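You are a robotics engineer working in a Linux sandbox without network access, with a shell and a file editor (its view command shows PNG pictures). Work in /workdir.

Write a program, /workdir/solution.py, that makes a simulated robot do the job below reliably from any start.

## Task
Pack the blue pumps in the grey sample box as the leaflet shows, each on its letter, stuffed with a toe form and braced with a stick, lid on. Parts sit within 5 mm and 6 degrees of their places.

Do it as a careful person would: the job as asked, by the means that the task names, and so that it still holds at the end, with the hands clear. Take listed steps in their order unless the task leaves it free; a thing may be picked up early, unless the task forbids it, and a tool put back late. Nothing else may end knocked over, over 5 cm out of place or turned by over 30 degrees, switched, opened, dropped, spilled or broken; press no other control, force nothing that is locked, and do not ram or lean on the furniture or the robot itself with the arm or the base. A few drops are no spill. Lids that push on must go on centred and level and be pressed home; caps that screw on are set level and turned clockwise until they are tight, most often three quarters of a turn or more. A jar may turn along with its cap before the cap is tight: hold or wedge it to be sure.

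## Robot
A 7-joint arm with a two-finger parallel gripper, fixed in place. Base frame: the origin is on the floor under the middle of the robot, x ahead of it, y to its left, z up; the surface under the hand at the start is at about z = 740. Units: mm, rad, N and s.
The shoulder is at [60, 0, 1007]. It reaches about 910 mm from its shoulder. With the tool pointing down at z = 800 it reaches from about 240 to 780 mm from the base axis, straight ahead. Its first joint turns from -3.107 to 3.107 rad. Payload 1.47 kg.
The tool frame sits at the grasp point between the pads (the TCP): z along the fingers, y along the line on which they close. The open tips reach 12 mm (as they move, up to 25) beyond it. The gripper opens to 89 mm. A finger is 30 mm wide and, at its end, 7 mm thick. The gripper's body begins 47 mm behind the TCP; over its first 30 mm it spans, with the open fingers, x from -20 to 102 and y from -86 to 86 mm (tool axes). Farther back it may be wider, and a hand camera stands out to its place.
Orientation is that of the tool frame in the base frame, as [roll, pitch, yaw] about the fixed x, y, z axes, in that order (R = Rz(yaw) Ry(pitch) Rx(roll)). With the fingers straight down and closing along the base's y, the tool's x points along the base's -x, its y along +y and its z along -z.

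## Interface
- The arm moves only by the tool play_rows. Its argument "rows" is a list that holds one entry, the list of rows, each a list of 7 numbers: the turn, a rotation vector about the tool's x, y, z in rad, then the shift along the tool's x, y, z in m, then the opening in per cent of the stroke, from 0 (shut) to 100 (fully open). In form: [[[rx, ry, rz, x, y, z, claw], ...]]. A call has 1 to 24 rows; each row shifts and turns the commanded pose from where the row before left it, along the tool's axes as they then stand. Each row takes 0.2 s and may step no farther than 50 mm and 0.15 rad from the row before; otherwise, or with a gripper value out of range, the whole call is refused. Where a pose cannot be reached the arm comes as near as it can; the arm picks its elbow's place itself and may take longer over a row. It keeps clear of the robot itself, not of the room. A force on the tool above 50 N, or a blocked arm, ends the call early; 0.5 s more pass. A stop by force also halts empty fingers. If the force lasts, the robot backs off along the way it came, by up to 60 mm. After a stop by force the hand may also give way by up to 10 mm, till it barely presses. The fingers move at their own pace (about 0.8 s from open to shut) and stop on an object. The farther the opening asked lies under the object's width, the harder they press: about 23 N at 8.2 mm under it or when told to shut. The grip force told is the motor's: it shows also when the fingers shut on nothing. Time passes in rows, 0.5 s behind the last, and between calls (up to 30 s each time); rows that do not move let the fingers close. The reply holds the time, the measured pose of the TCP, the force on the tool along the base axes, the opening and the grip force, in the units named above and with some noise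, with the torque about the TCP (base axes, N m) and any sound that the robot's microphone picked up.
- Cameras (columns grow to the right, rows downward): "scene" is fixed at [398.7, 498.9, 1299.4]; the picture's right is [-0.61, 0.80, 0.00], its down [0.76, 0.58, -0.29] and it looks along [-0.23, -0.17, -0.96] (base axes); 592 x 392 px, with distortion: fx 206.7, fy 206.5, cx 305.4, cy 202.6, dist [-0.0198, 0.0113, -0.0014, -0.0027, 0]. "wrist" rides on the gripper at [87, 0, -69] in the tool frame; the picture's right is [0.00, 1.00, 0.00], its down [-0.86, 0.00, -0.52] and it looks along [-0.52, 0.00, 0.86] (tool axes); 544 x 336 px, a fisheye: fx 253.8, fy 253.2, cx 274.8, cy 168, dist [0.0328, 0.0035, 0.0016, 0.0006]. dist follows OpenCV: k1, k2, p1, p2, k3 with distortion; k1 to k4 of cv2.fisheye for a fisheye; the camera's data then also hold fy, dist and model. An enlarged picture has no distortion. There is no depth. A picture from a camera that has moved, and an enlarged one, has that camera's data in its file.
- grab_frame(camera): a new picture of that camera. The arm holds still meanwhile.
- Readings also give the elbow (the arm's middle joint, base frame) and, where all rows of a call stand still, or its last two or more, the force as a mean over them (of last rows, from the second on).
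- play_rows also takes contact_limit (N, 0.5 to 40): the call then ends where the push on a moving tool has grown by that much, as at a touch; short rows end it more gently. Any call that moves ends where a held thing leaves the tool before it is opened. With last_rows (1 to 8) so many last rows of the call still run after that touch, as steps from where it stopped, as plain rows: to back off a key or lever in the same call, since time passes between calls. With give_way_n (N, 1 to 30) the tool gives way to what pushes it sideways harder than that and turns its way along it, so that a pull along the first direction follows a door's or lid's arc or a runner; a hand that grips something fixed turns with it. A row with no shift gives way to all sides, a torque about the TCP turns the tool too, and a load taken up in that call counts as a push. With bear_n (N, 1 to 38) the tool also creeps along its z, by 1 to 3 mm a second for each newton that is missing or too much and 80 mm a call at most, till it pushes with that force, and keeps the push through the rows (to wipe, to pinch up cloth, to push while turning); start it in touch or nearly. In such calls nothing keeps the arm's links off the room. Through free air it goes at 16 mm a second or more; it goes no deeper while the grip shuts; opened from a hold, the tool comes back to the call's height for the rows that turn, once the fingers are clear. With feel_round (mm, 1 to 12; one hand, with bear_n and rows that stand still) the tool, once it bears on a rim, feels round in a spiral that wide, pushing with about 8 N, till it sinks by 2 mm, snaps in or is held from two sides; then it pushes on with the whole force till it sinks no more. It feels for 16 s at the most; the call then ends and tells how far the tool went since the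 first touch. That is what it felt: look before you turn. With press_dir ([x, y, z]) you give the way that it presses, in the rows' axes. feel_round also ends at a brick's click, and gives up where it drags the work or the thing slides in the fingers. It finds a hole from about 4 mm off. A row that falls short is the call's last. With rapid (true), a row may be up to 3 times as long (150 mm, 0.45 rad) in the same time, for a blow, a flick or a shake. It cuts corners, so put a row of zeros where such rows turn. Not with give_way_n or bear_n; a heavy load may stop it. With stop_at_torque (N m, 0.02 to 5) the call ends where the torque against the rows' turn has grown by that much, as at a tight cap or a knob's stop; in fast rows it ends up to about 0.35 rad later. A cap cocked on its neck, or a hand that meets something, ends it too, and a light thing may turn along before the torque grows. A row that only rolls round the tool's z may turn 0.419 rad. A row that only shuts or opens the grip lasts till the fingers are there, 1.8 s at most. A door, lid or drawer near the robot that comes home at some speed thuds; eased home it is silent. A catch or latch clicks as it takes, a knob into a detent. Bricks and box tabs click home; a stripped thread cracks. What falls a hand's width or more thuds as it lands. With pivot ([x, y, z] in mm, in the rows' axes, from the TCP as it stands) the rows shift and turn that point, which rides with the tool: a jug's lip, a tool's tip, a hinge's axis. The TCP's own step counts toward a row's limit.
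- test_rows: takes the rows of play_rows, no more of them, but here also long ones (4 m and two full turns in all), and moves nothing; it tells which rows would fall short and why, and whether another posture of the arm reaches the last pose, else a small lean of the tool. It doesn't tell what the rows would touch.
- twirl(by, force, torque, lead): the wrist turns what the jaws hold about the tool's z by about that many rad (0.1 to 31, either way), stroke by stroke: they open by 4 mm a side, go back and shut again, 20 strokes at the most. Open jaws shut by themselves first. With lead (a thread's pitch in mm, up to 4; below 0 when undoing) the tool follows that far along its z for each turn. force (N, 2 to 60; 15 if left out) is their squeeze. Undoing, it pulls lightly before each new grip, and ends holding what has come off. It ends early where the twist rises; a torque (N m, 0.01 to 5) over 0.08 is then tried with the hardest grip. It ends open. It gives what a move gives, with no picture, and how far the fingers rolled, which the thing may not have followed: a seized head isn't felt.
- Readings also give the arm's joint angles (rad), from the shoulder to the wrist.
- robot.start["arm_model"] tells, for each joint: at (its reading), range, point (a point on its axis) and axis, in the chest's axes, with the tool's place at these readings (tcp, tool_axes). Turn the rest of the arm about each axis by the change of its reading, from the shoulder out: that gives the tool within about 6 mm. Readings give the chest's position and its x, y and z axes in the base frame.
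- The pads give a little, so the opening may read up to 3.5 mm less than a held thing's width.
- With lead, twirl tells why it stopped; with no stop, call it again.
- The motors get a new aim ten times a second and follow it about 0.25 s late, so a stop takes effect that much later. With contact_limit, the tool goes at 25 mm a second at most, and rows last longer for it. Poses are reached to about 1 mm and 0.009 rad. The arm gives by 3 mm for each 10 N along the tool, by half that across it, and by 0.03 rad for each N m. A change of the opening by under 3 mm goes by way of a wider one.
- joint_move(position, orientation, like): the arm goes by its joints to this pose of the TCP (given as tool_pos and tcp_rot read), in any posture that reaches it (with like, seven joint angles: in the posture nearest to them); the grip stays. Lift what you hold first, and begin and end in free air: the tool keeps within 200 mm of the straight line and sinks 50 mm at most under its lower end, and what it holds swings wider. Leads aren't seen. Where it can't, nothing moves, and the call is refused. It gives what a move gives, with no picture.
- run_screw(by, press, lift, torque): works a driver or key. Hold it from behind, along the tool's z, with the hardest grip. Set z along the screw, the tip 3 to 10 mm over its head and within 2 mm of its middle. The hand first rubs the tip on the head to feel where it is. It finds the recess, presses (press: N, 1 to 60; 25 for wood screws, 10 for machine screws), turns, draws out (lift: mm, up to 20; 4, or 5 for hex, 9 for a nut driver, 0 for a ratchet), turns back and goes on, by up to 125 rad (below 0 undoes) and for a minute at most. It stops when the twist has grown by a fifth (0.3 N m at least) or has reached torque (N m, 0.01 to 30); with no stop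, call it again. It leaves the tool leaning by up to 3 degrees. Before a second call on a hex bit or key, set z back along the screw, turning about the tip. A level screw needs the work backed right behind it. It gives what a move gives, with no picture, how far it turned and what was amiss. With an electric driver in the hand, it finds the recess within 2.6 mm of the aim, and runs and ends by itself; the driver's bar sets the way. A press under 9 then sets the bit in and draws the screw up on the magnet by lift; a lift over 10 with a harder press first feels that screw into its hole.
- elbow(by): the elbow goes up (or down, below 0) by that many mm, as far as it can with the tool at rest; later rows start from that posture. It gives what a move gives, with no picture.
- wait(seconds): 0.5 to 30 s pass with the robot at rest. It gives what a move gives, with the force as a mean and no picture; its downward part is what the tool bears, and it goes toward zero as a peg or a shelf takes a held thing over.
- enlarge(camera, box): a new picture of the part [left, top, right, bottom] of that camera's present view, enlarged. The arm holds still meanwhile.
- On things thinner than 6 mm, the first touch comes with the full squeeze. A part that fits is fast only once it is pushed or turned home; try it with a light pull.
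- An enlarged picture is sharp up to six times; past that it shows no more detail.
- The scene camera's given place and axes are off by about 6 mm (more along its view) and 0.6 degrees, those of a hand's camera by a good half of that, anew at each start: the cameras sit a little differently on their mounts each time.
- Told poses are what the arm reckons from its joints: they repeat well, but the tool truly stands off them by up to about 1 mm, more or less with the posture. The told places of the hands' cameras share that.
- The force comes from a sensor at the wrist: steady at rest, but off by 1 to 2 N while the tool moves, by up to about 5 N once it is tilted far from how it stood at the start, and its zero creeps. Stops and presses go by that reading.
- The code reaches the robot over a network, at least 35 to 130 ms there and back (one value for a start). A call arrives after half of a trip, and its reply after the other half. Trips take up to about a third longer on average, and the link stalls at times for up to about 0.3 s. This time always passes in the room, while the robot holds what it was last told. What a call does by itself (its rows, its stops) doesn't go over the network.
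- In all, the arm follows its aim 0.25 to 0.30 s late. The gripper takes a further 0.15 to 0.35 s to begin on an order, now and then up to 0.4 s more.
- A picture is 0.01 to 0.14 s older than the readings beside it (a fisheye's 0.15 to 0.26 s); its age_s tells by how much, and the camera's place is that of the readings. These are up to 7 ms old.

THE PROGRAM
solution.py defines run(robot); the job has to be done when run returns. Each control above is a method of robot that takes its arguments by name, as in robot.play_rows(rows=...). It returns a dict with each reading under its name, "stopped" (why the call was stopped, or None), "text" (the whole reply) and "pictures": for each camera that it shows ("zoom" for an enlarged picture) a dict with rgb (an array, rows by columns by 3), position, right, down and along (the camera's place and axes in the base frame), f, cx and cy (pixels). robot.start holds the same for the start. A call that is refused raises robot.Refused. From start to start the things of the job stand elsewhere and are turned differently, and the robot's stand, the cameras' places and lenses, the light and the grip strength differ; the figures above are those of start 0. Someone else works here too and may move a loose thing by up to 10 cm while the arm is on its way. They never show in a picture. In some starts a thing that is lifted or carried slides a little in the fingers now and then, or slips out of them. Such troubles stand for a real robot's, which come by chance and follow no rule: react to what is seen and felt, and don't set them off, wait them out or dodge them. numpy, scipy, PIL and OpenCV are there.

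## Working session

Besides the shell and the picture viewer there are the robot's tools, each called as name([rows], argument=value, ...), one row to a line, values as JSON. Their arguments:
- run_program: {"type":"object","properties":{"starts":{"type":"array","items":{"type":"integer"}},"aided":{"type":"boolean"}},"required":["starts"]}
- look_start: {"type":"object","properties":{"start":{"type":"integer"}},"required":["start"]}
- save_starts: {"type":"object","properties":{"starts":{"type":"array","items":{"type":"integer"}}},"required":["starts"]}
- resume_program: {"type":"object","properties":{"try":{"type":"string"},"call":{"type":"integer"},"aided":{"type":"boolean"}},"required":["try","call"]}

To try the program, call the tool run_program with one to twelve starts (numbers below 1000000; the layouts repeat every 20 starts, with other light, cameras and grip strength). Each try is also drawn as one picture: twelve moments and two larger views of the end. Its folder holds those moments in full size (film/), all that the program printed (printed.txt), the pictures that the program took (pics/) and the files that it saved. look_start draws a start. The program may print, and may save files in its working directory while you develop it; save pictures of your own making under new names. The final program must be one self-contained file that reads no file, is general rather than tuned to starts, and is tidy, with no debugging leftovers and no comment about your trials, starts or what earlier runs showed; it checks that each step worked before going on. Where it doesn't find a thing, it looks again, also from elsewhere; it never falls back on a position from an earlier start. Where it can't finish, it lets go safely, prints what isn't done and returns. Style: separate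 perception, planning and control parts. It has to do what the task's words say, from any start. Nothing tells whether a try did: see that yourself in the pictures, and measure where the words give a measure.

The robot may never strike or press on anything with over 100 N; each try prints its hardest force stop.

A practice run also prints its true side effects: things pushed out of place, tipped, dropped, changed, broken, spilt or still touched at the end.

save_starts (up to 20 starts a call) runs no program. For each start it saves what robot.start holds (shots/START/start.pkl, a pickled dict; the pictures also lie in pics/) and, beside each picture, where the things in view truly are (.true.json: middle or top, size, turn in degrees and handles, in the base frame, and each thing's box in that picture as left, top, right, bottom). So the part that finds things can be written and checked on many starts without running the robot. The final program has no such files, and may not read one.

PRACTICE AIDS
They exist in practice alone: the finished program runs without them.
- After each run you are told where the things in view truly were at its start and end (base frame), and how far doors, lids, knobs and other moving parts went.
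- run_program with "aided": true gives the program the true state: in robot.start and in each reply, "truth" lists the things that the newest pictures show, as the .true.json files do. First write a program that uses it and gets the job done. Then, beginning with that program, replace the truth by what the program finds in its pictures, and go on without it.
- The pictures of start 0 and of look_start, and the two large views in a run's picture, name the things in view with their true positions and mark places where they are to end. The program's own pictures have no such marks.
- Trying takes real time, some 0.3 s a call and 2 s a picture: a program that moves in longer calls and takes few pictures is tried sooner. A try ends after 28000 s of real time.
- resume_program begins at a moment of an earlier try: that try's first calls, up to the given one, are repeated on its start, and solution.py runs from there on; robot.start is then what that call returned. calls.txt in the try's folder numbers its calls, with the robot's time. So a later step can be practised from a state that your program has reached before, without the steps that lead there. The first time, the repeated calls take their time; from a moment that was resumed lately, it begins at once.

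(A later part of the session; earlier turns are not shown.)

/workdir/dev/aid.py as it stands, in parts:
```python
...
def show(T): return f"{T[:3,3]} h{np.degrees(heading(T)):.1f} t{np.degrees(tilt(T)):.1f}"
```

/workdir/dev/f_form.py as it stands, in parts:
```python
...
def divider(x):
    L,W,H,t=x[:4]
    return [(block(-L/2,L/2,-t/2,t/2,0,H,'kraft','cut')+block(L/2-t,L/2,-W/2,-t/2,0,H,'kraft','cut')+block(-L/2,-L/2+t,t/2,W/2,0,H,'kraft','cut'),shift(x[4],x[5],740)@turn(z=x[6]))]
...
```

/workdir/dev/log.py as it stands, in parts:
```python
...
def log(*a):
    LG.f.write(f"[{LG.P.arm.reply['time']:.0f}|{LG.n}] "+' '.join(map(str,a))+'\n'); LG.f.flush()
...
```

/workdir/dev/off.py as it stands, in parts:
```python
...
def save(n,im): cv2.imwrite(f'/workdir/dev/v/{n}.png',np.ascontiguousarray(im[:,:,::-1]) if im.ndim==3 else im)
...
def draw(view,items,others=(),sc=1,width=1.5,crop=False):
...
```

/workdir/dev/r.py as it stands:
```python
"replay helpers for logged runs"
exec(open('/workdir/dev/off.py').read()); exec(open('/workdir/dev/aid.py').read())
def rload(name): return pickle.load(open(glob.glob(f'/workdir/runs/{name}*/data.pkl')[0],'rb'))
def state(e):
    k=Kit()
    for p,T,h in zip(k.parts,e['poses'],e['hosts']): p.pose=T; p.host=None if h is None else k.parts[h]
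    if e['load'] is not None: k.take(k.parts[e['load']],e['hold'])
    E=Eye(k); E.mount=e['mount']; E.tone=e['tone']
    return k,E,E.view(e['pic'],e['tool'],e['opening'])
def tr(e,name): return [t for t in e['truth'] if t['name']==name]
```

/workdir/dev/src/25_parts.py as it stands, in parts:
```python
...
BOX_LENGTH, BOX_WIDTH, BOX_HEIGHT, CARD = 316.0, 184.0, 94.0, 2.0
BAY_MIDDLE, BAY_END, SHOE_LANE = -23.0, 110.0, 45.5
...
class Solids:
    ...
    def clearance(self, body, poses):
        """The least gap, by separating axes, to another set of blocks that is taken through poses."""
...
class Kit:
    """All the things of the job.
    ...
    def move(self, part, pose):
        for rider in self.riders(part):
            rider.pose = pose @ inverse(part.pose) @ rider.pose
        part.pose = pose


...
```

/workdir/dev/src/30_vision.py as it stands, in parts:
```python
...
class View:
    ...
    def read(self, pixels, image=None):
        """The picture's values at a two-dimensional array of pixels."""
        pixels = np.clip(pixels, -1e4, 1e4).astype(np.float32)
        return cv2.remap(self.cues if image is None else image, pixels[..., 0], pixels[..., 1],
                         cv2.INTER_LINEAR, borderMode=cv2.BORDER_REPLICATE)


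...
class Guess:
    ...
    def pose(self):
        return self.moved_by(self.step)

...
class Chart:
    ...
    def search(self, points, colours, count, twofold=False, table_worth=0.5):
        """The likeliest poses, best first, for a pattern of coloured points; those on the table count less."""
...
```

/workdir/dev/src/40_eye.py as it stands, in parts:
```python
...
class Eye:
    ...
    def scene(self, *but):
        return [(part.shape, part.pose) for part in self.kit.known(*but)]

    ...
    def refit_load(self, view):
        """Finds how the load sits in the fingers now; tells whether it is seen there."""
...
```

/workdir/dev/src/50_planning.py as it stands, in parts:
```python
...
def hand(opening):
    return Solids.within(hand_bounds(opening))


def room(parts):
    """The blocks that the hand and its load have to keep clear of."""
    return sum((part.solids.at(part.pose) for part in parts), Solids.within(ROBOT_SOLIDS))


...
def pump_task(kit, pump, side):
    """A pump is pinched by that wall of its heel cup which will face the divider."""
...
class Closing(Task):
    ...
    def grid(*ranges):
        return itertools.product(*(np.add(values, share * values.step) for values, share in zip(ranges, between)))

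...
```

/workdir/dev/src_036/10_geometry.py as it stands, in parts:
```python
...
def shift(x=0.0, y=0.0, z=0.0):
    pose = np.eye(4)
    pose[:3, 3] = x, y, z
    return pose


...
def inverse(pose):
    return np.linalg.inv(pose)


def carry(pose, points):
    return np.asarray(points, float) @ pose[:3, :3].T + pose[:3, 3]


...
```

```bash
cd /workdir && cat dev/off.py | head -60; cat dev/aid.py; grep -n "legible\|sag" dev/src/25_parts.py
```

```text
"offline helpers on top of src"
import sys,glob,json,pickle,os
for f in sorted(glob.glob('/workdir/dev/src/*.py')): exec(compile(open(f).read(),f,'exec'))
def save(n,im): cv2.imwrite(f'/workdir/dev/v/{n}.png',np.ascontiguousarray(im[:,:,::-1]) if im.ndim==3 else im)
def pic(path):
    c=json.load(open(path[:-4]+'.json')); c['rgb']=cv2.imread(path)[:,:,::-1].copy(); return c
def calviews(n='005'):
    C=pickle.load(open(f'/workdir/dev/cal_{n}.pkl','rb')); V={}
    for k,c in C.items():
        d=dict(c); d.update(position=c['p'],right=c['R'][0],down=c['R'][1],along=c['R'][2],cx=c['cx']+.5,cy=c['cy']+.5); V[k]=View(d)
    return V
def draw(view,items,others=(),sc=1,width=1.5,crop=False):
    im=cv2.resize(view.rgb,None,fx=sc,fy=sc,interpolation=cv2.INTER_CUBIC); P=[]
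    for i,(s,p) in enumerate(items):
        o=Outline(view,s,p,[x for j,x in enumerate(items) if j!=i]+list(others),4); off,w=o.match(width)
        for q,a,b,pl,k in zip(o.pixels,off,w,o.plain,o.scales):
            col=(0,255,0) if b>0 and abs(a)<max(1.2,k*.8) else ((255,160,0) if pl else (255,0,0))
            u,v=((q+.5)*sc).astype(int); im[v:v+1+(sc>1),u:u+1+(sc>1)]=col
        P.append(o.pixels)
    if crop:
        P=np.vstack(P)*sc
        if len(P):
            c=(P.min(0)+P.max(0))/2; h=int((P.max(0)-P.min(0)).max()/2+12); im=cv2.resize(cv2.getRectSubPix(im,(2*h,2*h),tuple(map(float,np.round(c)+.5))),(crop,crop),interpolation=cv2.INTER_AREA)
        else: im=cv2.resize(im,(crop,crop))
    return im
def grid(ims,cols):
    H=max(i.shape[0] for i in ims);W=max(i.shape[1] for i in ims)
    ims=[cv2.copyMakeBorder(i,0,H-i.shape[0],0,W-i.shape[1],0) for i in ims]
    while len(ims)%cols: ims.append(np.zeros_like(ims[0]))
    return np.vstack([np.hstack(ims[r:r+cols]) for r in range(0,len(ims),cols)])
def shapefit(build,x0,sig,views,others=(),widths=(4,3,2,1.5,1,1,.8),verbose=True,count=400):
    "build(x)->list of (pieces,pose)"
    x=np.array(x0,float); x0=x.copy(); sig=np.broadcast_to(np.array(sig,float),x.shape)
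    for wd in widths:
        items=[(Shape(p),T) for p,T in build(x)]
        O=[(i,Outline(v,s,T,[y for j,y in enumerate(items) if j!=i]+list(others),wd*2.5,count)) for v in views for i,(s,T) in enumerate(items)]
        O=[(i,o) for i,o in O if len(o.points)]
        M=[o.match(wd) for _,o in O]
        off=np.concatenate([m[0]/o.scales for m,(_,o) in zip(M,O)]); w=np.concatenate([m[1]*o.weights for m,(_,o) in zip(M,O)])
        def sl(x):
            B=build(x); cs=[np.concatenate([q for q,_ in p])[items[i][0].kept].reshape(-1,3) for i,(p,T) in enumerate(B)]; r=[]
            for i,o in O:
                e=items[i][0].edges[o.edges]; P=cs[i][e[:,0]]*(1-o.shares)+cs[i][e[:,1]]*o.shares
                r.append(np.sum((o.view.project(carry(B[i][1],P))-o.pixels)*o.normals,1)/o.scales)
            return np.concatenate(r)
        J=np.stack([sl(x+np.eye(len(x))[k]*sig[k]*.01)/.01 for k in range(len(x))],1); d=np.zeros(len(x))
        for it in range(8):
            r=off-J@d; ww=w/(1+(r/(wd*.5))**2)**2/.7**2
            d=np.linalg.solve(J.T@(J*ww[:,None])+np.eye(len(x)),J.T@(ww*off)-(x-x0)/sig)
        x=x+d*sig
        if verbose: print(wd,len(off),'med',np.median(np.abs(off[w>0])).round(2),'inl',np.mean((np.abs(off)<1)&(w>0)).round(2))
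    return x
np.set_printoptions(suppress=True,linewidth=200,precision=2)
# ---- aided helpers (dev only)
np.set_printoptions(suppress=True,linewidth=200,precision=1)
def truth_pose(t):
    n=t['name']; c=np.array(t['centre'],float); y=rad(t['yaw']); h=t['size'][2]
    if n in('sample box','sample box lid','box divider','stick rest'): return shift(c[0],c[1],c[2]-h/2)@turn(z=y)
    T=shift(c[0],c[1],c[2]-h/2)@turn(z=y+np.pi/2)
    if n=='left blue pump': return T@shift(0,5,0)
    if n=='right blue pump': return T@shift(0,-5,0)
    if n=='shoe stick': return shift(*c)@turn(z=y+np.pi/2)
    if n=='leaflet': return at_height(T,740)@shift(298.5-722.3,0,0)
    return T
def take_truth(kit,things,only_new=False):
    m={'sample box':[kit.box],'sample box lid':[kit.lid],'box divider':[kit.divider],'left blue pump':kit.pumps[:1],'right blue pump':kit.pumps[1:],'pulp toe form':kit.forms,'shoe stick':kit.sticks,'stick rest':[kit.rest],'heel tip carton':[kit.carton],'drying sachet':[kit.sachet],'leaflet':[kit.station]}
    for t in things:
        if t['name'] not in m or t['name']=='leaflet' and t['size'][0]!=420: continue
        T=truth_pose(t); ps=m[t['name']]
        d=[gap(p.pose,T)[0] if p.pose is not None else 25 for p in ps]; p=ps[int(np.argmin(d))]
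        if only_new and p.pose is not None: continue
        if t['name']=='leaflet' and p.pose is not None: continue
        p.pose=T; p.truth=t
def show(T): return f"{T[:3,3]} h{np.degrees(heading(T)):.1f} t{np.degrees(tilt(T)):.1f}"
212:    `sag` is how much lower it may come to hang if it slides in the fingers.
220:        self.legible, self.sag, self.fallen = np.ones(6), SAG, False
252:        # Of the lid in the hand, the camera sees only one end; that tells little but how it sags.
253:        self.lid.legible = np.array([0.1, 1, 0.15, 1, 0.005, 0.3])
255:        self.carton.legible = self.sachet.legible = np.array([0.03, 1, 1, 1, 0.4, 1])
257:        self.sticks[0].sag = self.sticks[1].sag = 0.75 * STICK_LENGTH
```

```bash
cd /workdir && export OMP_NUM_THREADS=1 OPENBLAS_NUM_THREADS=1 && cat > /tmp/a.py <<'E'
exec(open('/workdir/dev/r.py').read())
D=rload('054_start161'); ims=[]
for i in (71,72,73,74):
    k,E,v=state(D[i]); k.move(k.lid,v.tool@k.hold); E.refit_load(v)
    t=tr(D[i],'sample box lid')[0]; print(i,t, show(k.lid.pose), carry(k.lid.pose,k.lid.shape.middle))
    ims.append(draw(v,[(k.lid.shape,k.lid.pose)],E.scene(k.lid),sc=1))
save('a',cv2.resize(grid(ims,2),None,fx=1.5,fy=1.5))
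E
python3 /tmp/a.py
```

```text
71 {'name': 'sample box lid', 'centre': [442.0, 346.0, 920.0], 'size': [325.0, 193.0, 32.0], 'yaw': 3.0, 'tilt': 0, 'foot_top_z': [903.0, 937.0]} [442.4 342.9 915.1] h3.2 t4.2 [441.2 342.9 931. ]
72 {'name': 'sample box lid', 'centre': [517.0, -14.0, 892.0], 'size': [325.0, 193.0, 32.0], 'yaw': -91.0, 'tilt': 14, 'foot_top_z': [833.0, 951.0]} [514.9 -16.4 892.8] h-91.7 t7.6 [513.6 -18.  908.7]
73 {'name': 'sample box lid', 'centre': [517.0, -17.0, 887.0], 'size': [325.0, 193.0, 32.0], 'yaw': -91.0, 'tilt': 12, 'foot_top_z': [833.0, 941.0]} [515.5 -20.  886.4] h-91.6 t6.7 [514.2 -21.3 902.3]
74 {'name': 'sample box lid', 'centre': [520.0, -12.0, 887.0], 'size': [325.0, 193.0, 32.0], 'yaw': -90.0, 'tilt': 16, 'foot_top_z': [820.0, 955.0]} [516.1 -15.7 888.8] h-91.5 t9.9 [514.5 -17.9 904.6]
```

View /workdir/dev/v/a.png

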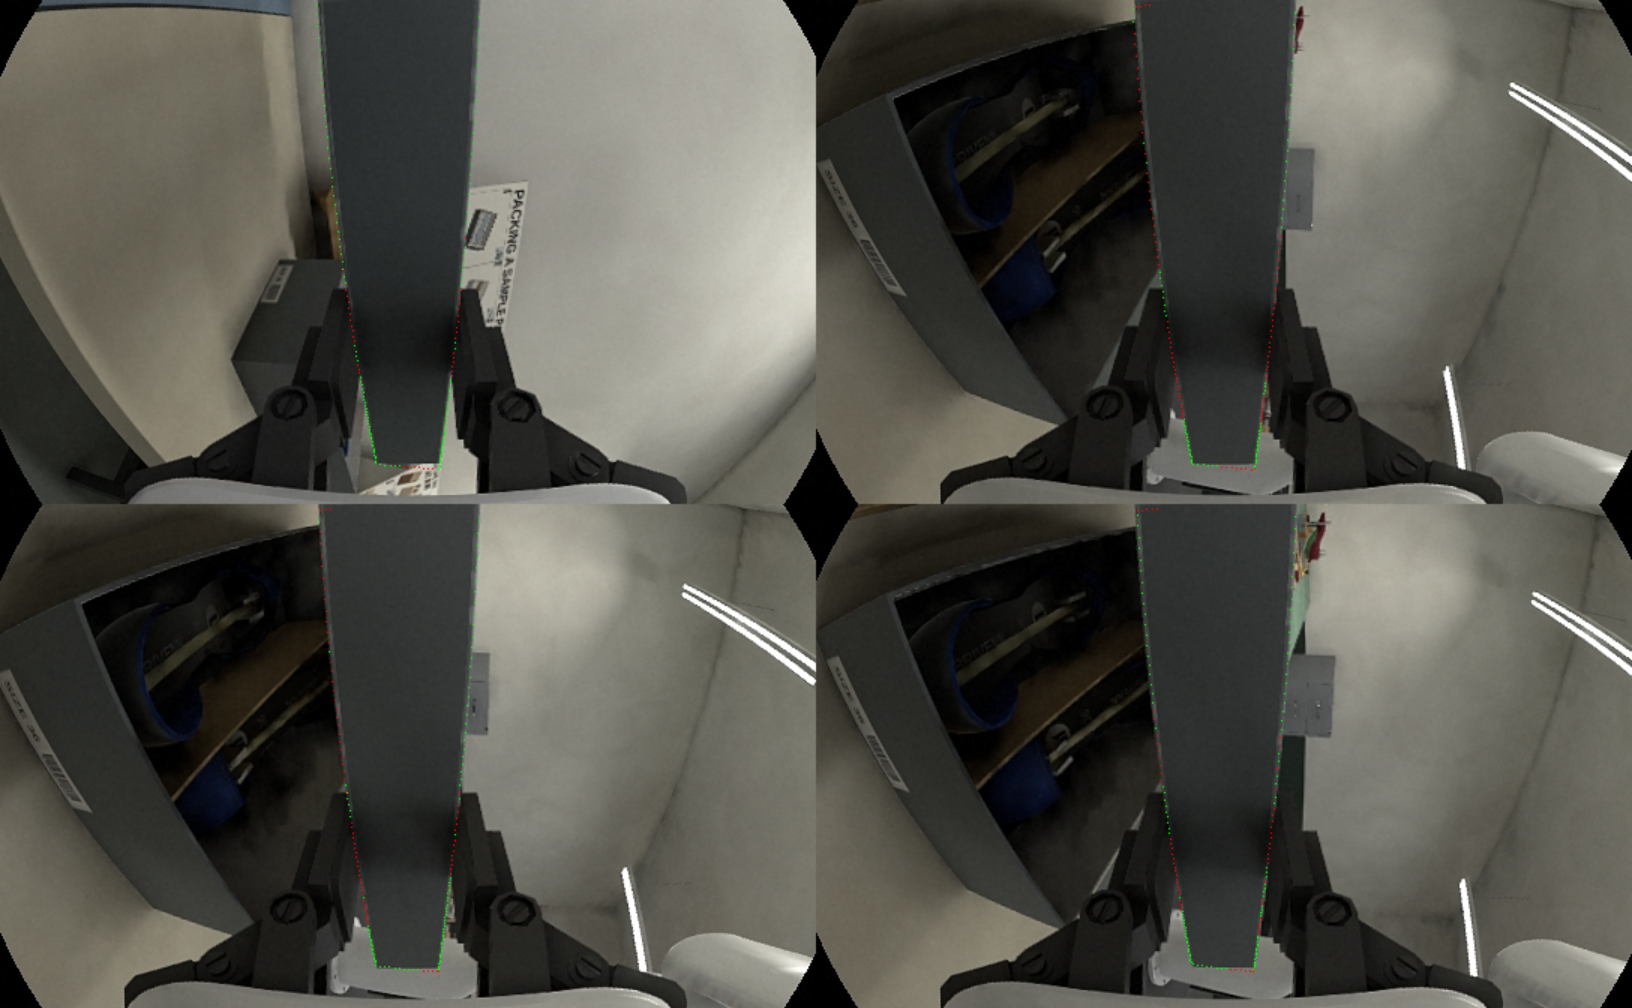

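```bash
cd /workdir && export OMP_NUM_THREADS=1 OPENBLAS_NUM_THREADS=1 && cat > /tmp/a.py <<'E'
exec(open('/workdir/dev/r.py').read())
import re
rows=[]
for d in sorted(glob.glob('runs/04[4-9]_*')+glob.glob('runs/05*_*')):
    if not os.path.exists(d+'/log.txt'): continue
    L=[l for l in open(d+'/log.txt') if 'refit lid' in l]
    out=[]
    for l in L[:5]:
        m=re.search(r'\(([-\d.]+),([-\d.]+),([-\d.]+),([-\d.]+)\|t(\d+)/(\w+)\) dh \[(.*?)\] \[(.*?)\]',l)
        if m: out.append((float(m[3]),int(m[5]),m[6],float(m[8].split()[0])))
    if out:
        cum=np.cumsum([o[3] for o in out]); n=sum('lid does not go in' in l for l in open(d+'/log.txt')); nu=sum('NUDGE_LID' in l for l in open(d+'/log.txt'))
        print(d[5:8],d[14:],' '.join(f'{c:+.1f}({o[1]}/{o[2]})' for c,o in zip(cum,out)),'miss',n,'nudge',nu)
E
python3 /tmp/a.py
```

```text
049 112 -2.2(2/0) -1.1(11/12) -0.9(11/12) miss 0 nudge 1
049 116 -0.1(0/0) -0.5(10/10) -0.1(11/11) miss 0 nudge 1
049 117 -0.6(1/0) -3.6(8/11) -3.4(9/12) miss 0 nudge 1
049 118 -0.3(0/0) -0.2(10/10) -0.1(10/10) miss 0 nudge 1
049 119 -1.7(1/0) -0.6(11/12) -0.3(11/11) miss 0 nudge 1
049 120 -1.0(1/0) -3.3(9/11) -5.4(7/12) miss 0 nudge 2
049 121 -1.1(1/0) -1.4(10/11) -5.0(8/12) -9.1(6/12) -10.2(8/14) miss 1 nudge 2
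049 123 -0.6(1/0) +0.4(11/11) -0.4(10/10) miss 0 nudge 1
049 124 -2.6(3/2) -3.7(9/13) +0.2(13/12) miss 0 nudge 1
049 125 +0.0(0/3) -0.1(9/14) +0.1(10/12) miss 0 nudge 1
050 115 +0.2(0/0) +1.0(11/13) +1.4(10/12) miss 0 nudge 1
050 122 +1.8(2/0) +0.1(9/9) +0.4(11/10) miss 0 nudge 1
050 126 -0.5(0/0) +0.2(11/11) +0.1(10/10) miss 0 nudge 1
050 127 -1.5(1/0) -1.3(10/12) -1.4(10/12) miss 0 nudge 1
050 128 -0.2(0/0) -2.3(8/13) -0.3(11/12) -0.0(10/11) +0.1(11/11) miss 1 nudge 1
050 129 +0.0(0/0) +0.2(10/10) +0.2(10/10) miss 0 nudge 1
050 130 -0.3(0/0) +0.0(10/10) +0.2(10/10) miss 0 nudge 1
050 132 +1.5(2/0) -0.2(9/9) +0.1(11/10) miss 0 nudge 1
050 133 -0.5(1/0) -2.1(9/11) -3.6(9/12) -3.4(12/13) -4.2(10/12) miss 3 nudge 1
050 134 +1.4(1/0) +0.3(9/9) +0.3(10/10) miss 0 nudge 1
050 135 +0.7(1/0) +0.8(11/12) +0.7(10/12) miss 0 nudge 1
051 131 -0.0(0/0) -0.0(10/10) +0.2(11/10) miss 0 nudge 1
051 136 +1.2(1/0) +0.9(10/9) +0.6(10/9) miss 0 nudge 1
051 137 -0.3(0/3) -0.9(9/13) -1.6(10/14) -3.1(10/13) -4.1(9/14) miss 1 nudge 2
051 138 +1.6(2/0) +0.5(9/9) +0.4(10/10) miss 0 nudge 1
051 139 +0.5(1/0) +2.4(12/10) +2.1(10/9) miss 0 nudge 1
051 140 -1.0(1/0) -0.3(11/12) -0.4(10/11) miss 0 nudge 1
051 141 +0.6(0/0) +1.0(10/10) +0.9(10/10) miss 0 nudge 1
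051 142 +0.6(1/0) +0.4(10/10) +0.4(10/10) miss 0 nudge 1
051 143 +0.9(1/0) +0.4(10/10) +0.4(10/10) miss 0 nudge 1
051 144 -0.5(1/0) -0.5(10/11) +0.1(11/11) miss 0 nudge 1
051 145 +0.4(0/0) +0.1(10/10) +0.7(11/10) miss 0 nudge 1
051 146 -0.0(0/0) +0.0(10/10) -0.1(10/10) miss 0 nudge 1
052 140 -1.2(1/0) -0.2(11/11) -0.2(10/11) miss 0 nudge 1
052 147 +0.3(0/0) +0.2(10/10) +0.2(10/10) miss 0 nudge 1
052 148 -1.2(1/0) +0.1(11/12) -0.1(10/11) miss 0 nudge 1
052 149 +1.1(1/0) +0.2(9/10) +1.1(11/10) miss 0 nudge 0
052 150 -0.9(1/0) +0.4(12/11) +0.5(10/10) miss 0 nudge 1
052 151 +1.9(2/0) +0.6(9/9) +0.7(10/10) miss 0 nudge 1
052 152 +0.6(1/0) +0.9(10/10) -1.1(9/10) miss 0 nudge 1
052 153 -0.8(1/0) -0.8(10/11) -0.9(10/11) miss 0 nudge 1
052 154 -1.9(2/0) -3.9(9/12) -4.1(9/12) -4.4(10/13) -4.1(10/13) miss 1 nudge 1
052 155 +0.3(0/0) +0.8(10/10) +0.2(10/10) miss 0 nudge 1
052 156 +0.1(0/0) +0.2(10/10) +0.2(10/10) miss 0 nudge 1
052 157 +0.5(0/0) +1.0(10/10) +0.9(10/10) miss 0 nudge 0
053 158 +2.0(2/0) +1.5(10/9) +1.2(10/9) miss 0 nudge 1
053 159 +0.1(0/0) +0.2(10/10) +0.2(11/11) miss 0 nudge 1
053 160 +1.4(2/0) +0.3(9/9) +0.4(11/10) miss 0 nudge 1
053 161 -3.5(3/0) -0.8(12/14) -0.7(11/13) miss 0 nudge 9
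053 162 -1.2(1/0) -6.7(6/12) -0.6(14/12) miss 0 nudge 1
053 163 -0.2(0/0) -0.2(10/11) +0.1(11/11) miss 0 nudge 1
053 164 -1.2(1/0) -0.7(11/12) -1.1(10/12) miss 0 nudge 1
053 165 -1.6(1/0) -0.2(12/12) -0.3(10/10) miss 0 nudge 1
053 166 -0.1(0/0) +0.4(11/10) +0.1(10/10) miss 0 nudge 1
053 167 -0.0(0/0) +0.0(10/11) +0.1(10/11) miss 0 nudge 1
053 168 +1.1(1/1) -2.6(7/10) +0.8(12/12) miss 0 nudge 1
053 169 -1.1(1/0) +0.3(11/11) +0.2(10/11) miss 0 nudge 1
054 161 -4.3(4/0) -0.6(13/14) -5.7(7/12) -9.1(8/16) -9.1(10/17) miss 4 nudge 0
054 163 -0.5(0/0) +0.2(10/13) -0.1(10/12) miss 0 nudge 1
054 170 +0.2(0/0) +0.7(11/10) +0.8(11/10) miss 0 nudge 1
054 171 +1.4(1/0) +0.4(9/9) +0.8(10/10) miss 0 nudge 1
054 172 +0.1(0/0) +0.0(10/10) -0.1(10/10) miss 0 nudge 1
054 173 +0.0(0/0) -0.5(10/10) -4.1(7/10) -5.3(8/12) -6.0(9/14) miss 1 nudge 2
054 174 -0.3(0/0) +0.1(11/11) +0.2(10/10) miss 0 nudge 1
054 175 +0.2(0/0) -0.2(10/10) -0.2(11/11) miss 0 nudge 0
054 176 +0.7(1/0) +0.4(10/10) +0.5(10/10) miss 0 nudge 1
054 177 +0.3(0/0) +1.1(11/11) +1.1(10/10) miss 0 nudge 1
054 178 +0.9(1/0) +2.0(11/10) +2.6(11/9) +0.5(9/9) +1.0(11/10) miss 1 nudge 0
054 179 +0.9(1/0) +0.4(9/10) +0.3(10/11) miss 0 nudge 1
```

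```bash
cd /workdir && awk -F'[][|]' '$2>160 && $2<345' runs/054_start173/log.txt | cut -c1-200 | head -70;  awk -F'[][|]' '$2>150 && $2<180' runs/054_start177/log.txt | cut -c1-200
```

```text
[165|85]   q [-146   19  155  150  -11   47   56] r 342
[165|86]   #21 locat right pump OK m0.71 n221 c0.60 (0.3,-1.6,-0.5,-0.5|t0/0) 
[168|88]   #22 still right pump OK m0.72 n202 c0.59 (0.3,-1.6,-0.5,-0.5|t0/0) fit(-0.0,-1.9,-0.5,-0.6|t0/0)
[172|90]   shut 6.1
[178|92] DELIVER right pump
[178|93]   #23 refit right pump OK m0.74 n169 c0.59 (-0.1,-3.1,-1.0,-0.6|t3/2) dh [-1.6  3.9  2.1] [-2.9 -0.8 -0.8]
[190|97]   q [-85   0 129 124   1  59 -93] r 444
[190|98]   #24 locat box OK m0.55 n171 c0.76 (-0.0,-1.1,0.0,0.1|t0/0) 
[190|98]   #24 refit right pump OK m0.67 n164 c0.56 (-0.5,0.4,-1.4,0.3|t1/0) dh [-1.1 -0.6  0.7] [-0.1 -0.7 -0.2]
[190|98]   #24 track box OK m0.52 n155 c0.79 (-1.0,-1.7,0.0,0.1|t0/0) 
[195|99]   SLIDE right pump [ -0.7  -0.7 -25.9] at [162.  23. 114.] tilt 19
[195|99]   STOP row 14: the force on the tool changed by as muc F [-0.1  0.2 -2.2] w 5.7
[195|99] PRINT Once more: stopped in row 14: the force on the tool changed by as much as was asked; the c
[199|100] DELIVER right pump
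[199|101]   #25 refit right pump OK m0.67 n134 c0.63 (12.2,1.5,1.2,-0.8|t18/18) dh [ 12.4  -0.2 -27.7] [-0.7 18.4 -0.5]
[199|101] PRINT Once more: the right pump does not sit well in the fingers.
[200|102] PUT_BACK 
[212|106]   q [-135   26  146  146  -17   58   61] r 342
[220|108]   STOP row 15: the force on the tool changed by as muc F [ 0.3 -0.5 -0.1] w 5.7
[221|109]   SLIDE right pump [15.2  4.6 27. ] at [  49. -324.   41.] tilt 0
[225|111] FETCH right pump
[230|115]   q [-149   19  157  151  -10   47   55] r 342
[230|116]   #26 locat right pump OK m0.66 n200 c0.57 (-0.2,-1.9,-0.5,0.2|t0/0) 
[230|116] PRINT Once more: the right pump is not where it was.
[230|116] FETCH right pump
[234|119]   q [-145   18  152  149  -12   47   54] r 346
[234|120]   #27 locat right pump OK m0.70 n225 c0.61 (-0.1,-2.0,-0.5,0.1|t0/0) 
[237|122]   #28 still right pump OK m0.74 n206 c0.61 (-0.1,-2.0,-0.5,0.1|t0/0) fit(-0.2,-1.8,-0.5,0.1|t0/0)
[242|124]   shut 6.1
[248|126] DELIVER right pump
[248|127]   #29 refit right pump OK m0.74 n166 c0.59 (-0.6,-2.5,-0.9,0.1|t3/2) dh [-1.6  4.2  2.4] [-3.2 -0.6 -1. ]
[260|131]   q [-92   0 136 124   1  59 -92] r 443
[260|132]   #30 locat box OK m0.54 n173 c0.71 (-0.7,-1.3,0.0,-0.1|t0/0) 
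[260|132]   #30 refit right pump OK m0.68 n173 c0.60 (0.4,-0.0,-1.2,0.1|t0/1) dh [-0.2 -0.7 -0.2] [ 0.1  0.  -0.1]
[260|132]   #30 track box OK m0.50 n153 c0.74 (-1.2,-1.8,0.0,-0.1|t0/0) 
[265|133]   SLIDE right pump [ -1.    0.2 -26. ] at [162.  25. 115.] tilt 18
[265|133]   STOP row 14: the force on the tool changed by as muc F [-0.9 -0.1 -1. ] w 5.7
[265|133] PRINT Once more: stopped in row 14: the force on the tool changed by as much as was asked; the c
[268|134] DELIVER right pump
[268|135]   #31 refit right pump OK m0.71 n135 c0.62 (11.7,0.8,1.4,-0.8|t17/17) dh [ 11.2  -0.3 -26.8] [-0.5 17.1 -0.4]
[268|135] PRINT Once more: the right pump does not sit well in the fingers.
[270|136] PUT_BACK 
[282|140]   q [-137   25  145  145  -16   57   59] r 347
[290|142]   SLIDE right pump [ 0.1 -1.3  2.3] at [  46. -324.   65.] tilt 14
[290|142]   STOP row 15: the force on the tool changed by as muc F [-0.2  0.2 -2. ] w 5.7
[291|143]   SLIDE right pump [12.1  4.1 24.2] at [  44. -337.   41.] tilt 0
[295|145] FETCH right pump
[300|149]   q [-149   18  156  150  -10   47   53] r 347
[300|150]   #32 locat right pump OK m0.69 n207 c0.57 (-0.5,-1.8,-0.5,-0.7|t0/0) 
[300|150] PRINT Once more: the right pump is not where it was.
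[302|151] FETCH right pump
[306|154]   q [-146   18  151  149  -12   47   54] r 351
[306|155]   #33 locat right pump OK m0.70 n226 c0.61 (-0.4,-1.6,-0.5,-0.7|t0/0) 
[309|157]   #34 still right pump OK m0.73 n206 c0.58 (-0.4,-1.6,-0.5,-0.7|t0/0) fit(-0.3,-1.6,-0.5,-0.7|t0/0)
[313|159]   shut 6.1
[319|161] DELIVER right pump
[319|162]   #35 refit right pump OK m0.77 n159 c0.60 (-0.1,-2.7,-0.7,-0.7|t3/2) dh [0.2 3.9 1.9] [-3.   0.5 -0.8]
[331|166]   q [-92   0 137 124  -1  59 -91] r 443
[331|167]   #36 locat box OK m0.52 n164 c0.69 (-1.3,-1.8,0.0,-0.2|t0/0) 
[331|167]   #36 refit right pump OK m0.66 n165 c0.61 (-0.5,1.0,-2.0,-0.6|t1/0) dh [-1.1 -1.3  0.1] [ 0.4 -0.8 -0.2]
[331|167]   #36 track box OK m0.51 n151 c0.72 (-1.6,-2.1,0.0,-0.1|t0/0) 
[337|169]   #37 refit right pump OK m0.46 n168 c0.62 (-0.6,1.3,-2.8,-0.3|t1/0) dh [-0.1 -0.4  0.9] [ 0.5 -0.   0.2]
[337|169]   #37 track box OK m0.42 n77 c0.61 (-2.0,-1.5,0.0,0.0|t0/0) 
[152|74] DELIVER right pump
[152|75]   #20 refit right pump OK m0.75 n165 c0.61 (-2.0,-3.7,-1.2,0.4|t4/3) dh [-2.   4.1  2.5] [-3.2 -0.9 -0.9]
[162|77]   SLIDE right pump [-1.6  2.8  1.4] at [179.  21. 180.] tilt 1
[163|79]   #21 locat box OK m0.60 n162 c0.72 (-1.7,-0.8,0.0,-0.4|t0/0) 
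[163|79]   #21 refit right pump OK m0.68 n161 c0.59 (0.6,-0.0,-0.9,-0.3|t1/1) dh [ 1.3  0.6 -0.2] [-0.5  0.8  0.1]
[163|79]   #21 track box OK m0.51 n145 c0.75 (-1.8,-1.1,0.0,-0.4|t0/0) 
[168|80]   SLIDE right pump [ -1.5  -0.8 -23. ] at [177.  20. 116.] tilt 16
[168|80]   STOP row 13: the force on the tool changed by as muc F [ 0.1  0.3 -1.9] w 5.6
[168|80] PRINT Once more: stopped in row 13: the force on the tool changed by as much as was asked; the c
[171|81] DELIVER right pump
[171|82]   #22 refit right pump OK m0.68 n133 c0.62 (12.1,1.1,1.8,-0.6|t16/16) dh [ 11.3   0.4 -26.1] [-0.7 16.7 -0.3]
[171|82] PRINT Once more: the right pump does not sit well in the fingers.
[173|83] PUT_BACK 
```

```bash
cd /workdir && grep -c "" /dev/null; grep -E "pump does not (sit well|go in)" runs/04[4-9]*/log.txt runs/05*/log.txt | cut -c1-120; grep -E "SLIDE (left|right) pump" runs/04[4-9]*/log.txt runs/05*/log.txt | awk '{print}' | grep -E "tilt ([5-9]|[1-9][0-9])" | cut -c1-150; sed -n 1,110p dev/src/25_parts.py
```

```text
0
runs/053_start165/log.txt:[175|86] PRINT Once more: the right pump does not go in.
runs/054_start173/log.txt:[199|101] PRINT Once more: the right pump does not sit well in the fingers.
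runs/054_start173/log.txt:[268|135] PRINT Once more: the right pump does not sit well in the fingers.
runs/054_start177/log.txt:[171|82] PRINT Once more: the right pump does not sit well in the fingers.
runs/049_start115/log.txt:[207|102]   SLIDE right pump [-0.4  0.8  6.4] at [157.  18. 170.] tilt 5
runs/049_start124/log.txt:[168|78]   SLIDE right pump [-1.4 -0.   8.6] at [165.  68. 168.] tilt 7
runs/049_start124/log.txt:[176|81]   SLIDE right pump [-1.1  0.6  4. ] at [169.  69.  51.] tilt 5
runs/049_start125/log.txt:[196|96]   SLIDE right pump [-1.   0.6  7.8] at [140.  51. 172.] tilt 5
runs/050_start128/log.txt:[191|95]   SLIDE right pump [-0.3 -0.2  6.3] at [  83. -301.  146.] tilt 5
runs/050_start135/log.txt:[185|95]   SLIDE right pump [-1.3  0.3  3.6] at [159.  18. 144.] tilt 6
runs/051_start131/log.txt:[116|54]   SLIDE left pump [ -4.3   4.9 129.8] at [ 163. -310.   49.] tilt 5
runs/053_start162/log.txt:[123|54]   SLIDE left pump [-1.7 -0.6  4.6] at [262.  47. 143.] tilt 7
runs/053_start165/log.txt:[115|56]   SLIDE left pump [-1.5 -0.1  6.3] at [ 253. -128.  172.] tilt 5
runs/054_start173/log.txt:[195|99]   SLIDE right pump [ -0.7  -0.7 -25.9] at [162.  23. 114.] tilt 19
runs/054_start173/log.txt:[265|133]   SLIDE right pump [ -1.    0.2 -26. ] at [162.  25. 115.] tilt 18
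runs/054_start173/log.txt:[290|142]   SLIDE right pump [ 0.1 -1.3  2.3] at [  46. -324.   65.] tilt 14
runs/054_start177/log.txt:[168|80]   SLIDE right pump [ -1.5  -0.8 -23. ] at [177.  20. 116.] tilt 16
runs/054_start177/log.txt:[180|85]   SLIDE right pump [ 1.9 -2.4  9.7] at [  70. -298.  224.] tilt 10
TABLE = 740.0
SHOULDER = np.array([60.0, 0.0, 1007.0])
MIRROR = np.diag([1.0, -1.0, 1.0, 1.0])
HALF_TURN = turn(z=np.pi)

# The box's frame: origin under its middle, x toward the pockets, y toward the left pump.
BOX_LENGTH, BOX_WIDTH, BOX_HEIGHT, CARD = 316.0, 184.0, 94.0, 2.0
BAY_MIDDLE, BAY_END, SHOE_LANE = -23.0, 110.0, 45.5
POCKET_X, POCKET_Y, POCKET_TOP, POCKET_FLOOR = 133.0, 42.0, 61.0, 51.0
LID_LENGTH, LID_WIDTH, LID_HEIGHT = 325.0, 193.0, 32.0


def box_pieces():
    length, width = BOX_LENGTH - 2 * CARD, BOX_WIDTH - 2 * CARD
    pieces = sheet([centred(BOX_LENGTH, BOX_WIDTH, 0), centred(BOX_LENGTH, BOX_WIDTH, BOX_HEIGHT),
                    centred(length, width, BOX_HEIGHT), centred(length, width, CARD)],
                   ["charcoal", "rim", "lining"], closed=True)
    pieces += fan(centred(length, width, CARD), "floor")
    pieces += sheet([[(BAY_END, y, z) for y in (-width / 2, 0, width / 2)]
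                     for z in (CARD, POCKET_TOP)], "lining")
    stations = np.array([0, 4, 12, 24, 36, 55, 75, 95, 115, 130, 145, 160, 175, 190, 210, 241.0])
    left = [2.5, 13.2, 21.1, 24.7, 26.1, 23, 20.6, 18.9, 17.1, 23.4, 27.5, 30.4, 29.4, 26.1, 16.9, 1]
    right = [3, 13.3, 21.5, 25.1, 26.4, 23.5, 20.8, 21.2, 23.5, 31.7, 37.4, 40.7, 39.5, 35.2, 23.2, 1.6]
    sole = sheet([np.c_[stations - 120.5, edge, np.full(len(stations), CARD + 0.1)]
                  for edge in (left, np.negative(right))], "print")
    pieces += moved(sole, shift(BAY_MIDDLE, SHOE_LANE))
    pieces += moved(sole, shift(BAY_MIDDLE, -SHOE_LANE) @ HALF_TURN @ MIRROR)
    for side in (1, -1):
        mouth, floor = (centred(36, 58, z, POCKET_X, side * POCKET_Y) for z in (POCKET_TOP, POCKET_FLOOR))
        top = rectangle(BAY_END, length / 2, *sorted((0, side * width / 2)), POCKET_TOP)
        pieces += sheet([top, mouth, floor], ["floor", "lining"], closed=True) + fan(floor, "floor")
    return pieces


def box_solids():
    x, y = BOX_LENGTH / 2, BOX_WIDTH / 2
    return [(-x, x, y - CARD, y, 0, BOX_HEIGHT), (-x, x, -y, CARD - y, 0, BOX_HEIGHT),
            (x - CARD, x, -y, y, 0, BOX_HEIGHT), (-x, CARD - x, -y, y, 0, BOX_HEIGHT),
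            (BAY_END, x, -y, y, 0, POCKET_TOP), (-x, x, -y, y, 0, CARD)]


# The box as it looks with the lid's shadow in it.
SHADED_BOX = Shape(tube([centred(BOX_LENGTH, BOX_WIDTH, z) for z in (0, BOX_HEIGHT)], "slate", "hand"))

DIVIDER_SOLIDS = [(-129.5, 129.5, -1.3, 1.3, 0, 70), (126.9, 129.5, -27.7, -1.3, 0, 70),
                  (-129.5, -126.9, 1.3, 27.7, 0, 70)]

# The left pump, toe toward +x.  Sole: x, left edge, right edge, height.
SOLE = np.array([
    (-116, 7.5, 7.3, 42), (-111, 18.2, 17.9, 41.7), (-100, 23.3, 24, 42.1), (-85, 27, 25.1, 41.8),
    (-70, 24.7, 24.9, 40.6), (-55, 22.4, 21.7, 37.8), (-42, 20.8, 21.3, 33.5), (-26, 19.4, 21.6, 27.2),
    (-10, 17.6, 22.6, 20.3), (4, 19.4, 29, 15.7), (20, 27.5, 36.1, 10.8), (36, 30.8, 41.1, 7.1),
    (55, 28.2, 40.5, 5.5), (74, 25.1, 33.8, 5.1)])
# Heel cup from the back to the front: its foot, its bulge and its rim.
CUP = np.array([
    [(-121.2, 0, 39.1), (-124.8, 0, 59.9), (-117.6, 0, 82)],
    [(-116, 16, 39.6), (-118.8, 17.5, 61), (-113.8, 16, 81.6)],
    [(-102.8, 25.4, 39.8), (-104.8, 27.2, 57), (-104.1, 25, 78.9)],
    [(-84.9, 28.6, 42), (-85.4, 30.2, 55.1), (-85.9, 29.7, 70)],
    [(-64.3, 25.7, 36.4), (-64.7, 27.4, 47.2), (-65.1, 26.8, 56.6)],
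    [(-45.5, 23.4, 32.2), (-46.4, 23.6, 37.2), (-46.3, 23.5, 36.7)]])
# Arches of the vamp: x at the sole and on top, left and right edge, lowest and highest z, fullness.
VAMP = [(7.1, 49.9, 23.3, 32.6, 13, 37.8, 0.84), (32.1, 56.8, 30.5, 39.8, 2.6, 36.3, 0.69),
        (46.7, 65.5, 31.3, 41.4, 1.1, 32.9, 0.85), (69.9, 75.9, 27, 35.7, 0.8, 29, 0.86),
        (87.3, 90.5, 18.8, 25.4, 0.6, 23.2, 0.89), (106.9, 110.3, 8.4, 11.4, 0.8, 15.5, 0.85),
        (121.5, 121.9, 0.9, 1.4, 3.5, 10.6, 0.79)]
PUMP_SOLIDS = [(-121, -45, -26, 26, 0, 41), (-124, -104, -26, 26, 41, 82), (-104, -55, 23.5, 29.5, 41, 72),
               (-104, -55, -29.5, -23.5, 41, 72), (-45, 10, -24, 21, 8, 30), (10, 80, -40, 30, 0, 36),
               (80, 122, -18, 14, 0, 23)]


def arch(count, fullness):
    """Sideways and upward shares of the points of a rounded arch, and their angles."""
    angle = np.linspace(0, np.pi, count)
    return (np.sign(np.cos(angle)) * np.abs(np.cos(angle)) ** fullness,
            np.sin(angle).clip(0) ** fullness, angle)


def ring(count):
    angle = np.linspace(0, 2 * np.pi, count, endpoint=False)
    return np.cos(angle), np.sin(angle)


def pump_pieces():
    x, left, right, height = SOLE.T
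    left, right = np.c_[x, left, height], np.c_[x, -right, height]
    pieces = sheet([left - 4.5 * UP, left, right, right - 4.5 * UP, left - 4.5 * UP], "black")
    foot, bulge, rim = np.concatenate([CUP[:0:-1] * (1, -1, 1), CUP]).transpose(1, 0, 2)
    wall = 2.5 * unit(np.c_[np.maximum(rim[:, 0], -92) - rim[:, 0], -rim[:, 1], np.zeros(len(rim))])
    pieces += sheet([foot, bulge, rim - 2 * UP, rim, rim + wall, bulge + wall, foot + wall + 4 * UP],
                    ["black"] * 2 + ["blue"] * 4)
    arches = []
    for x_low, x_high, left, right, low, high, fullness in VAMP:
        across, up, angle = arch(13, fullness)
        flare = 0 if arches else 7.7 * np.sin(2 * angle)
        arches.append(np.c_[x_low + (x_high - x_low) * up,
                            (left - right + (left + right) * across) / 2 + flare, low + (high - low) * up])
    lining = [a + 2 * unit(((0, a[:, 1].mean(), a[:, 2].min()) - a) * (0, 1, 0.8)) for a in arches[:4]]
    pieces += sheet([*lining[::-1], *arches], ["black"] * 3 + ["blue"] * 7) + fan(lining[3], "black")
    cos, sin = ring(16)
    pieces += fan(np.c_[10.9 + 12.1 * cos, -4.1 + 12.1 * sin, 14.2 - 3.6 * cos], "white")
    cos, sin = ring(8)
    return pieces + tube([np.c_[x + r * cos, r * sin, np.full(8, z)] for x, r, z in
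                          ((-93, 11.4, 0), (-93, 13.4, 18), (-95.7, 19.1, 37))], "blue")


FORM_SOLIDS = [(-30, -10, -9, 9, 12, 30), (-11, 12, -24, 24, 0, 24), (12, 22, -21, 21, 0, 19), (22, 31, -15, 15, 0, 11)]


def form_pieces():
```

```bash
cd /workdir && export OMP_NUM_THREADS=1 OPENBLAS_NUM_THREADS=1 && cat > /tmp/a.py <<'E'
exec(open('/workdir/dev/r.py').read())
k=Kit(); k.box.pose=shift(500,0,740); k.divider.pose=k.box.pose@shift(BAY_MIDDLE,0,CARD)
for pump,side in zip(k.pumps,(1,-1)):
    t=pump_task(k,pump,side)
    for y in (-5,-4,-3,-2,0,1,3,4,5):
        P=k.box.pose@t.seat@shift(0,y,14); r=[]
        for _,g in t.grips:
            r+= [room([k.divider]).clearance(hand(5.7),[P@g]), room([k.box]).clearance(hand(5.7),[P@g])]
        c=carry(inverse(k.box.pose)@P,pump.shape.corners)
        print(side,y,np.round(r,1),'y range',c[:,1].min().round(1),c[:,1].max().round(1))
E
python3 /tmp/a.py; sed -n 205,300p dev/src/25_parts.py
```

```text
1 -5 [-0.3 27.2 -0.3 27.2] y range -0.9 71.8
1 -4 [-0.3 26.2 -0.3 26.2] y range 0.1 72.8
1 -3 [-0.3 25.7 -0.3 25.7] y range 1.1 73.8
1 -2 [-0.3 25.7 -0.3 25.7] y range 2.1 74.8
1 0 [ 0.4 25.7  0.4 25.7] y range 4.1 76.8
1 1 [ 1.4 25.7  1.4 25.7] y range 5.1 77.8
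1 3 [ 3.4 25.7  3.4 25.7] y range 7.1 79.8
1 4 [ 4.4 25.7  4.4 25.7] y range 8.1 80.8
1 5 [ 5.4 25.7  5.4 25.7] y range 9.1 81.8
-1 -5 [-0.3 27.2 -0.3 27.2] y range -81.9 -9.2
-1 -4 [-0.3 26.2 -0.3 26.2] y range -82.9 -10.2
-1 -3 [-0.3 25.7 -0.3 25.7] y range -83.9 -11.2
-1 -2 [-0.3 25.7 -0.3 25.7] y range -84.9 -12.2
-1 0 [ 0.4 25.7  0.4 25.7] y range -86.9 -14.2
-1 1 [ 1.4 25.7  1.4 25.7] y range -87.9 -15.2
-1 3 [ 3.4 25.7  3.4 25.7] y range -89.9 -17.2
-1 4 [ 4.4 25.7  4.4 25.7] y range -90.9 -18.2
-1 5 [ 5.4 25.7  5.4 25.7] y range -91.9 -19.2

SAG = 32.0


class Part:
    """A thing of the job: what it looks like, the room that it takes, and where it is.

    `sag` is how much lower it may come to hang if it slides in the fingers.
    """

    def __init__(self, name, pieces, bounds=None, twofold=False, resting=np.eye(4)):
        self.name, self.shape, self.twofold, self.resting = name, Shape(pieces), twofold, resting
        self.solids = Solids.within(np.c_[self.shape.low, self.shape.high] if bounds is None else bounds)
        self.symmetries = [np.eye(4), HALF_TURN] if twofold else [np.eye(4)]
        self.pose = self.host = self.twin = None
        self.legible, self.sag, self.fallen = np.ones(6), SAG, False

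    def nearest(self, pose, other):
        """Of the poses in which the part looks as in `pose`, the one most like `other`."""
        return min((pose @ symmetry for symmetry in self.symmetries), key=lambda p: gap(p, other)[1])


class Kit:
    """All the things of the job.

    `load` is the one in the hand, `hold` its pose there, and `first_hold` that pose as it was gripped.
    """

    def __init__(self):
        x0, x1, y0, y1, z0, z1 = SHELF
        self.station = Part("table", station_pieces(), [
            (0, TABLE_DEPTH, -TABLE_SIDE, TABLE_SIDE, -40, 0), (TABLE_DEPTH - 3, 600, -900, 900, 0, 900),
            (x0 - 3, x1, y0 - 3, y1 + 3, z0 - 3, z1 + 3),
            (-160, TABLE_DEPTH, TABLE_SIDE + 10, 900, -40, 5), (-160, TABLE_DEPTH, -900, -TABLE_SIDE - 10, -40, 5)])
        self.station.solids += Solids.within([-6, 200, -216, 216, 0, 327]).at(LEAFLET)
        self.box = Part("box", box_pieces(), box_solids())
        self.divider = Part("divider", blocks(DIVIDER_SOLIDS, "kraft", "cut"), DIVIDER_SOLIDS, True)
        mirrored = [(x0, x1, -y1, -y0, z0, z1) for x0, x1, y0, y1, z0, z1 in PUMP_SOLIDS]
        self.pumps = [Part("left pump", pump_pieces(), PUMP_SOLIDS),
                      Part("right pump", moved(pump_pieces(), MIRROR), mirrored)]
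        self.forms = [Part("toe form", form_pieces(), FORM_SOLIDS) for _ in range(2)]
        self.rest = Part("stick rest", blocks(REST_SOLIDS, "wood"), REST_SOLIDS, True)
        self.sticks = [Part("stick", stick_pieces(), twofold=True, resting=shift(z=3.5)) for _ in range(2)]
        self.carton = Part("carton", block(-25.6, 25.6, -14.7, 14.7, 0.2, 23.8, "red"), twofold=True)
        self.sachet = Part("sachet", sachet_pieces(), twofold=True)
        self.lid = Part("lid", block(-LID_LENGTH / 2, LID_LENGTH / 2, -LID_WIDTH / 2, LID_WIDTH / 2,
                                     0, LID_HEIGHT, "charcoal", "slate"), twofold=True)
        # Of the lid in the hand, the camera sees only one end; that tells little but how it sags.
        self.lid.legible = np.array([0.1, 1, 0.15, 1, 0.005, 0.3])
        # A small thing's distance is hard to see, and it only ever slides along the fingers.
        self.carton.legible = self.sachet.legible = np.array([0.03, 1, 1, 1, 0.4, 1])
        # A stick is held off its middle, so it may swing round until it hangs straight down.
        self.sticks[0].sag = self.sticks[1].sag = 0.75 * STICK_LENGTH
        for one, other in (self.pumps, self.forms, self.sticks):
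            one.twin, other.twin = other, one
        self.parts = [self.station, self.box, self.lid, self.divider, *self.pumps, self.rest,
                      *self.sticks, self.carton, self.sachet, *self.forms]
        self.load = self.hold = self.first_hold = None

    def take(self, part, hold):
        self.load, self.hold, self.first_hold, part.host = part, hold, hold, None

    def put(self, host, pose):
        self.move(self.load, pose)
        self.load.host, self.load = host, None

    def riders(self, part):
        """The parts that were packed into this one."""
        packed = [other for other in self.parts if other.host is part]
        return packed + [inner for other in packed for inner in self.riders(other)]

    def braced(self, part):
        """Whether a stick is in the way of taking a part out."""
        return any(stick.host in (part, part.host) for stick in self.sticks if stick is not part)

    def known(self, *but):
        """The parts whose place is known, but for some and what is packed into those."""
        left_out = [*but, *(rider for part in but if part for rider in self.riders(part))]
        return [part for part in self.parts if part.pose is not None and part not in left_out]

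    def loose(self, *but):
        """The parts that lie on the table, but for some."""
        return [part for part in self.known(self.station, self.load, *but) if not part.host]

    def move(self, part, pose):
        for rider in self.riders(part):
            rider.pose = pose @ inverse(part.pose) @ rider.pose
        part.pose = pose


FULL_OPENING = 88.9


def finger_reach(opening):
    """How far the finger tips reach past the tool's origin."""
    return np.sqrt(55.0 ** 2 - (opening / 2 - 9) ** 2) - 30.0
```

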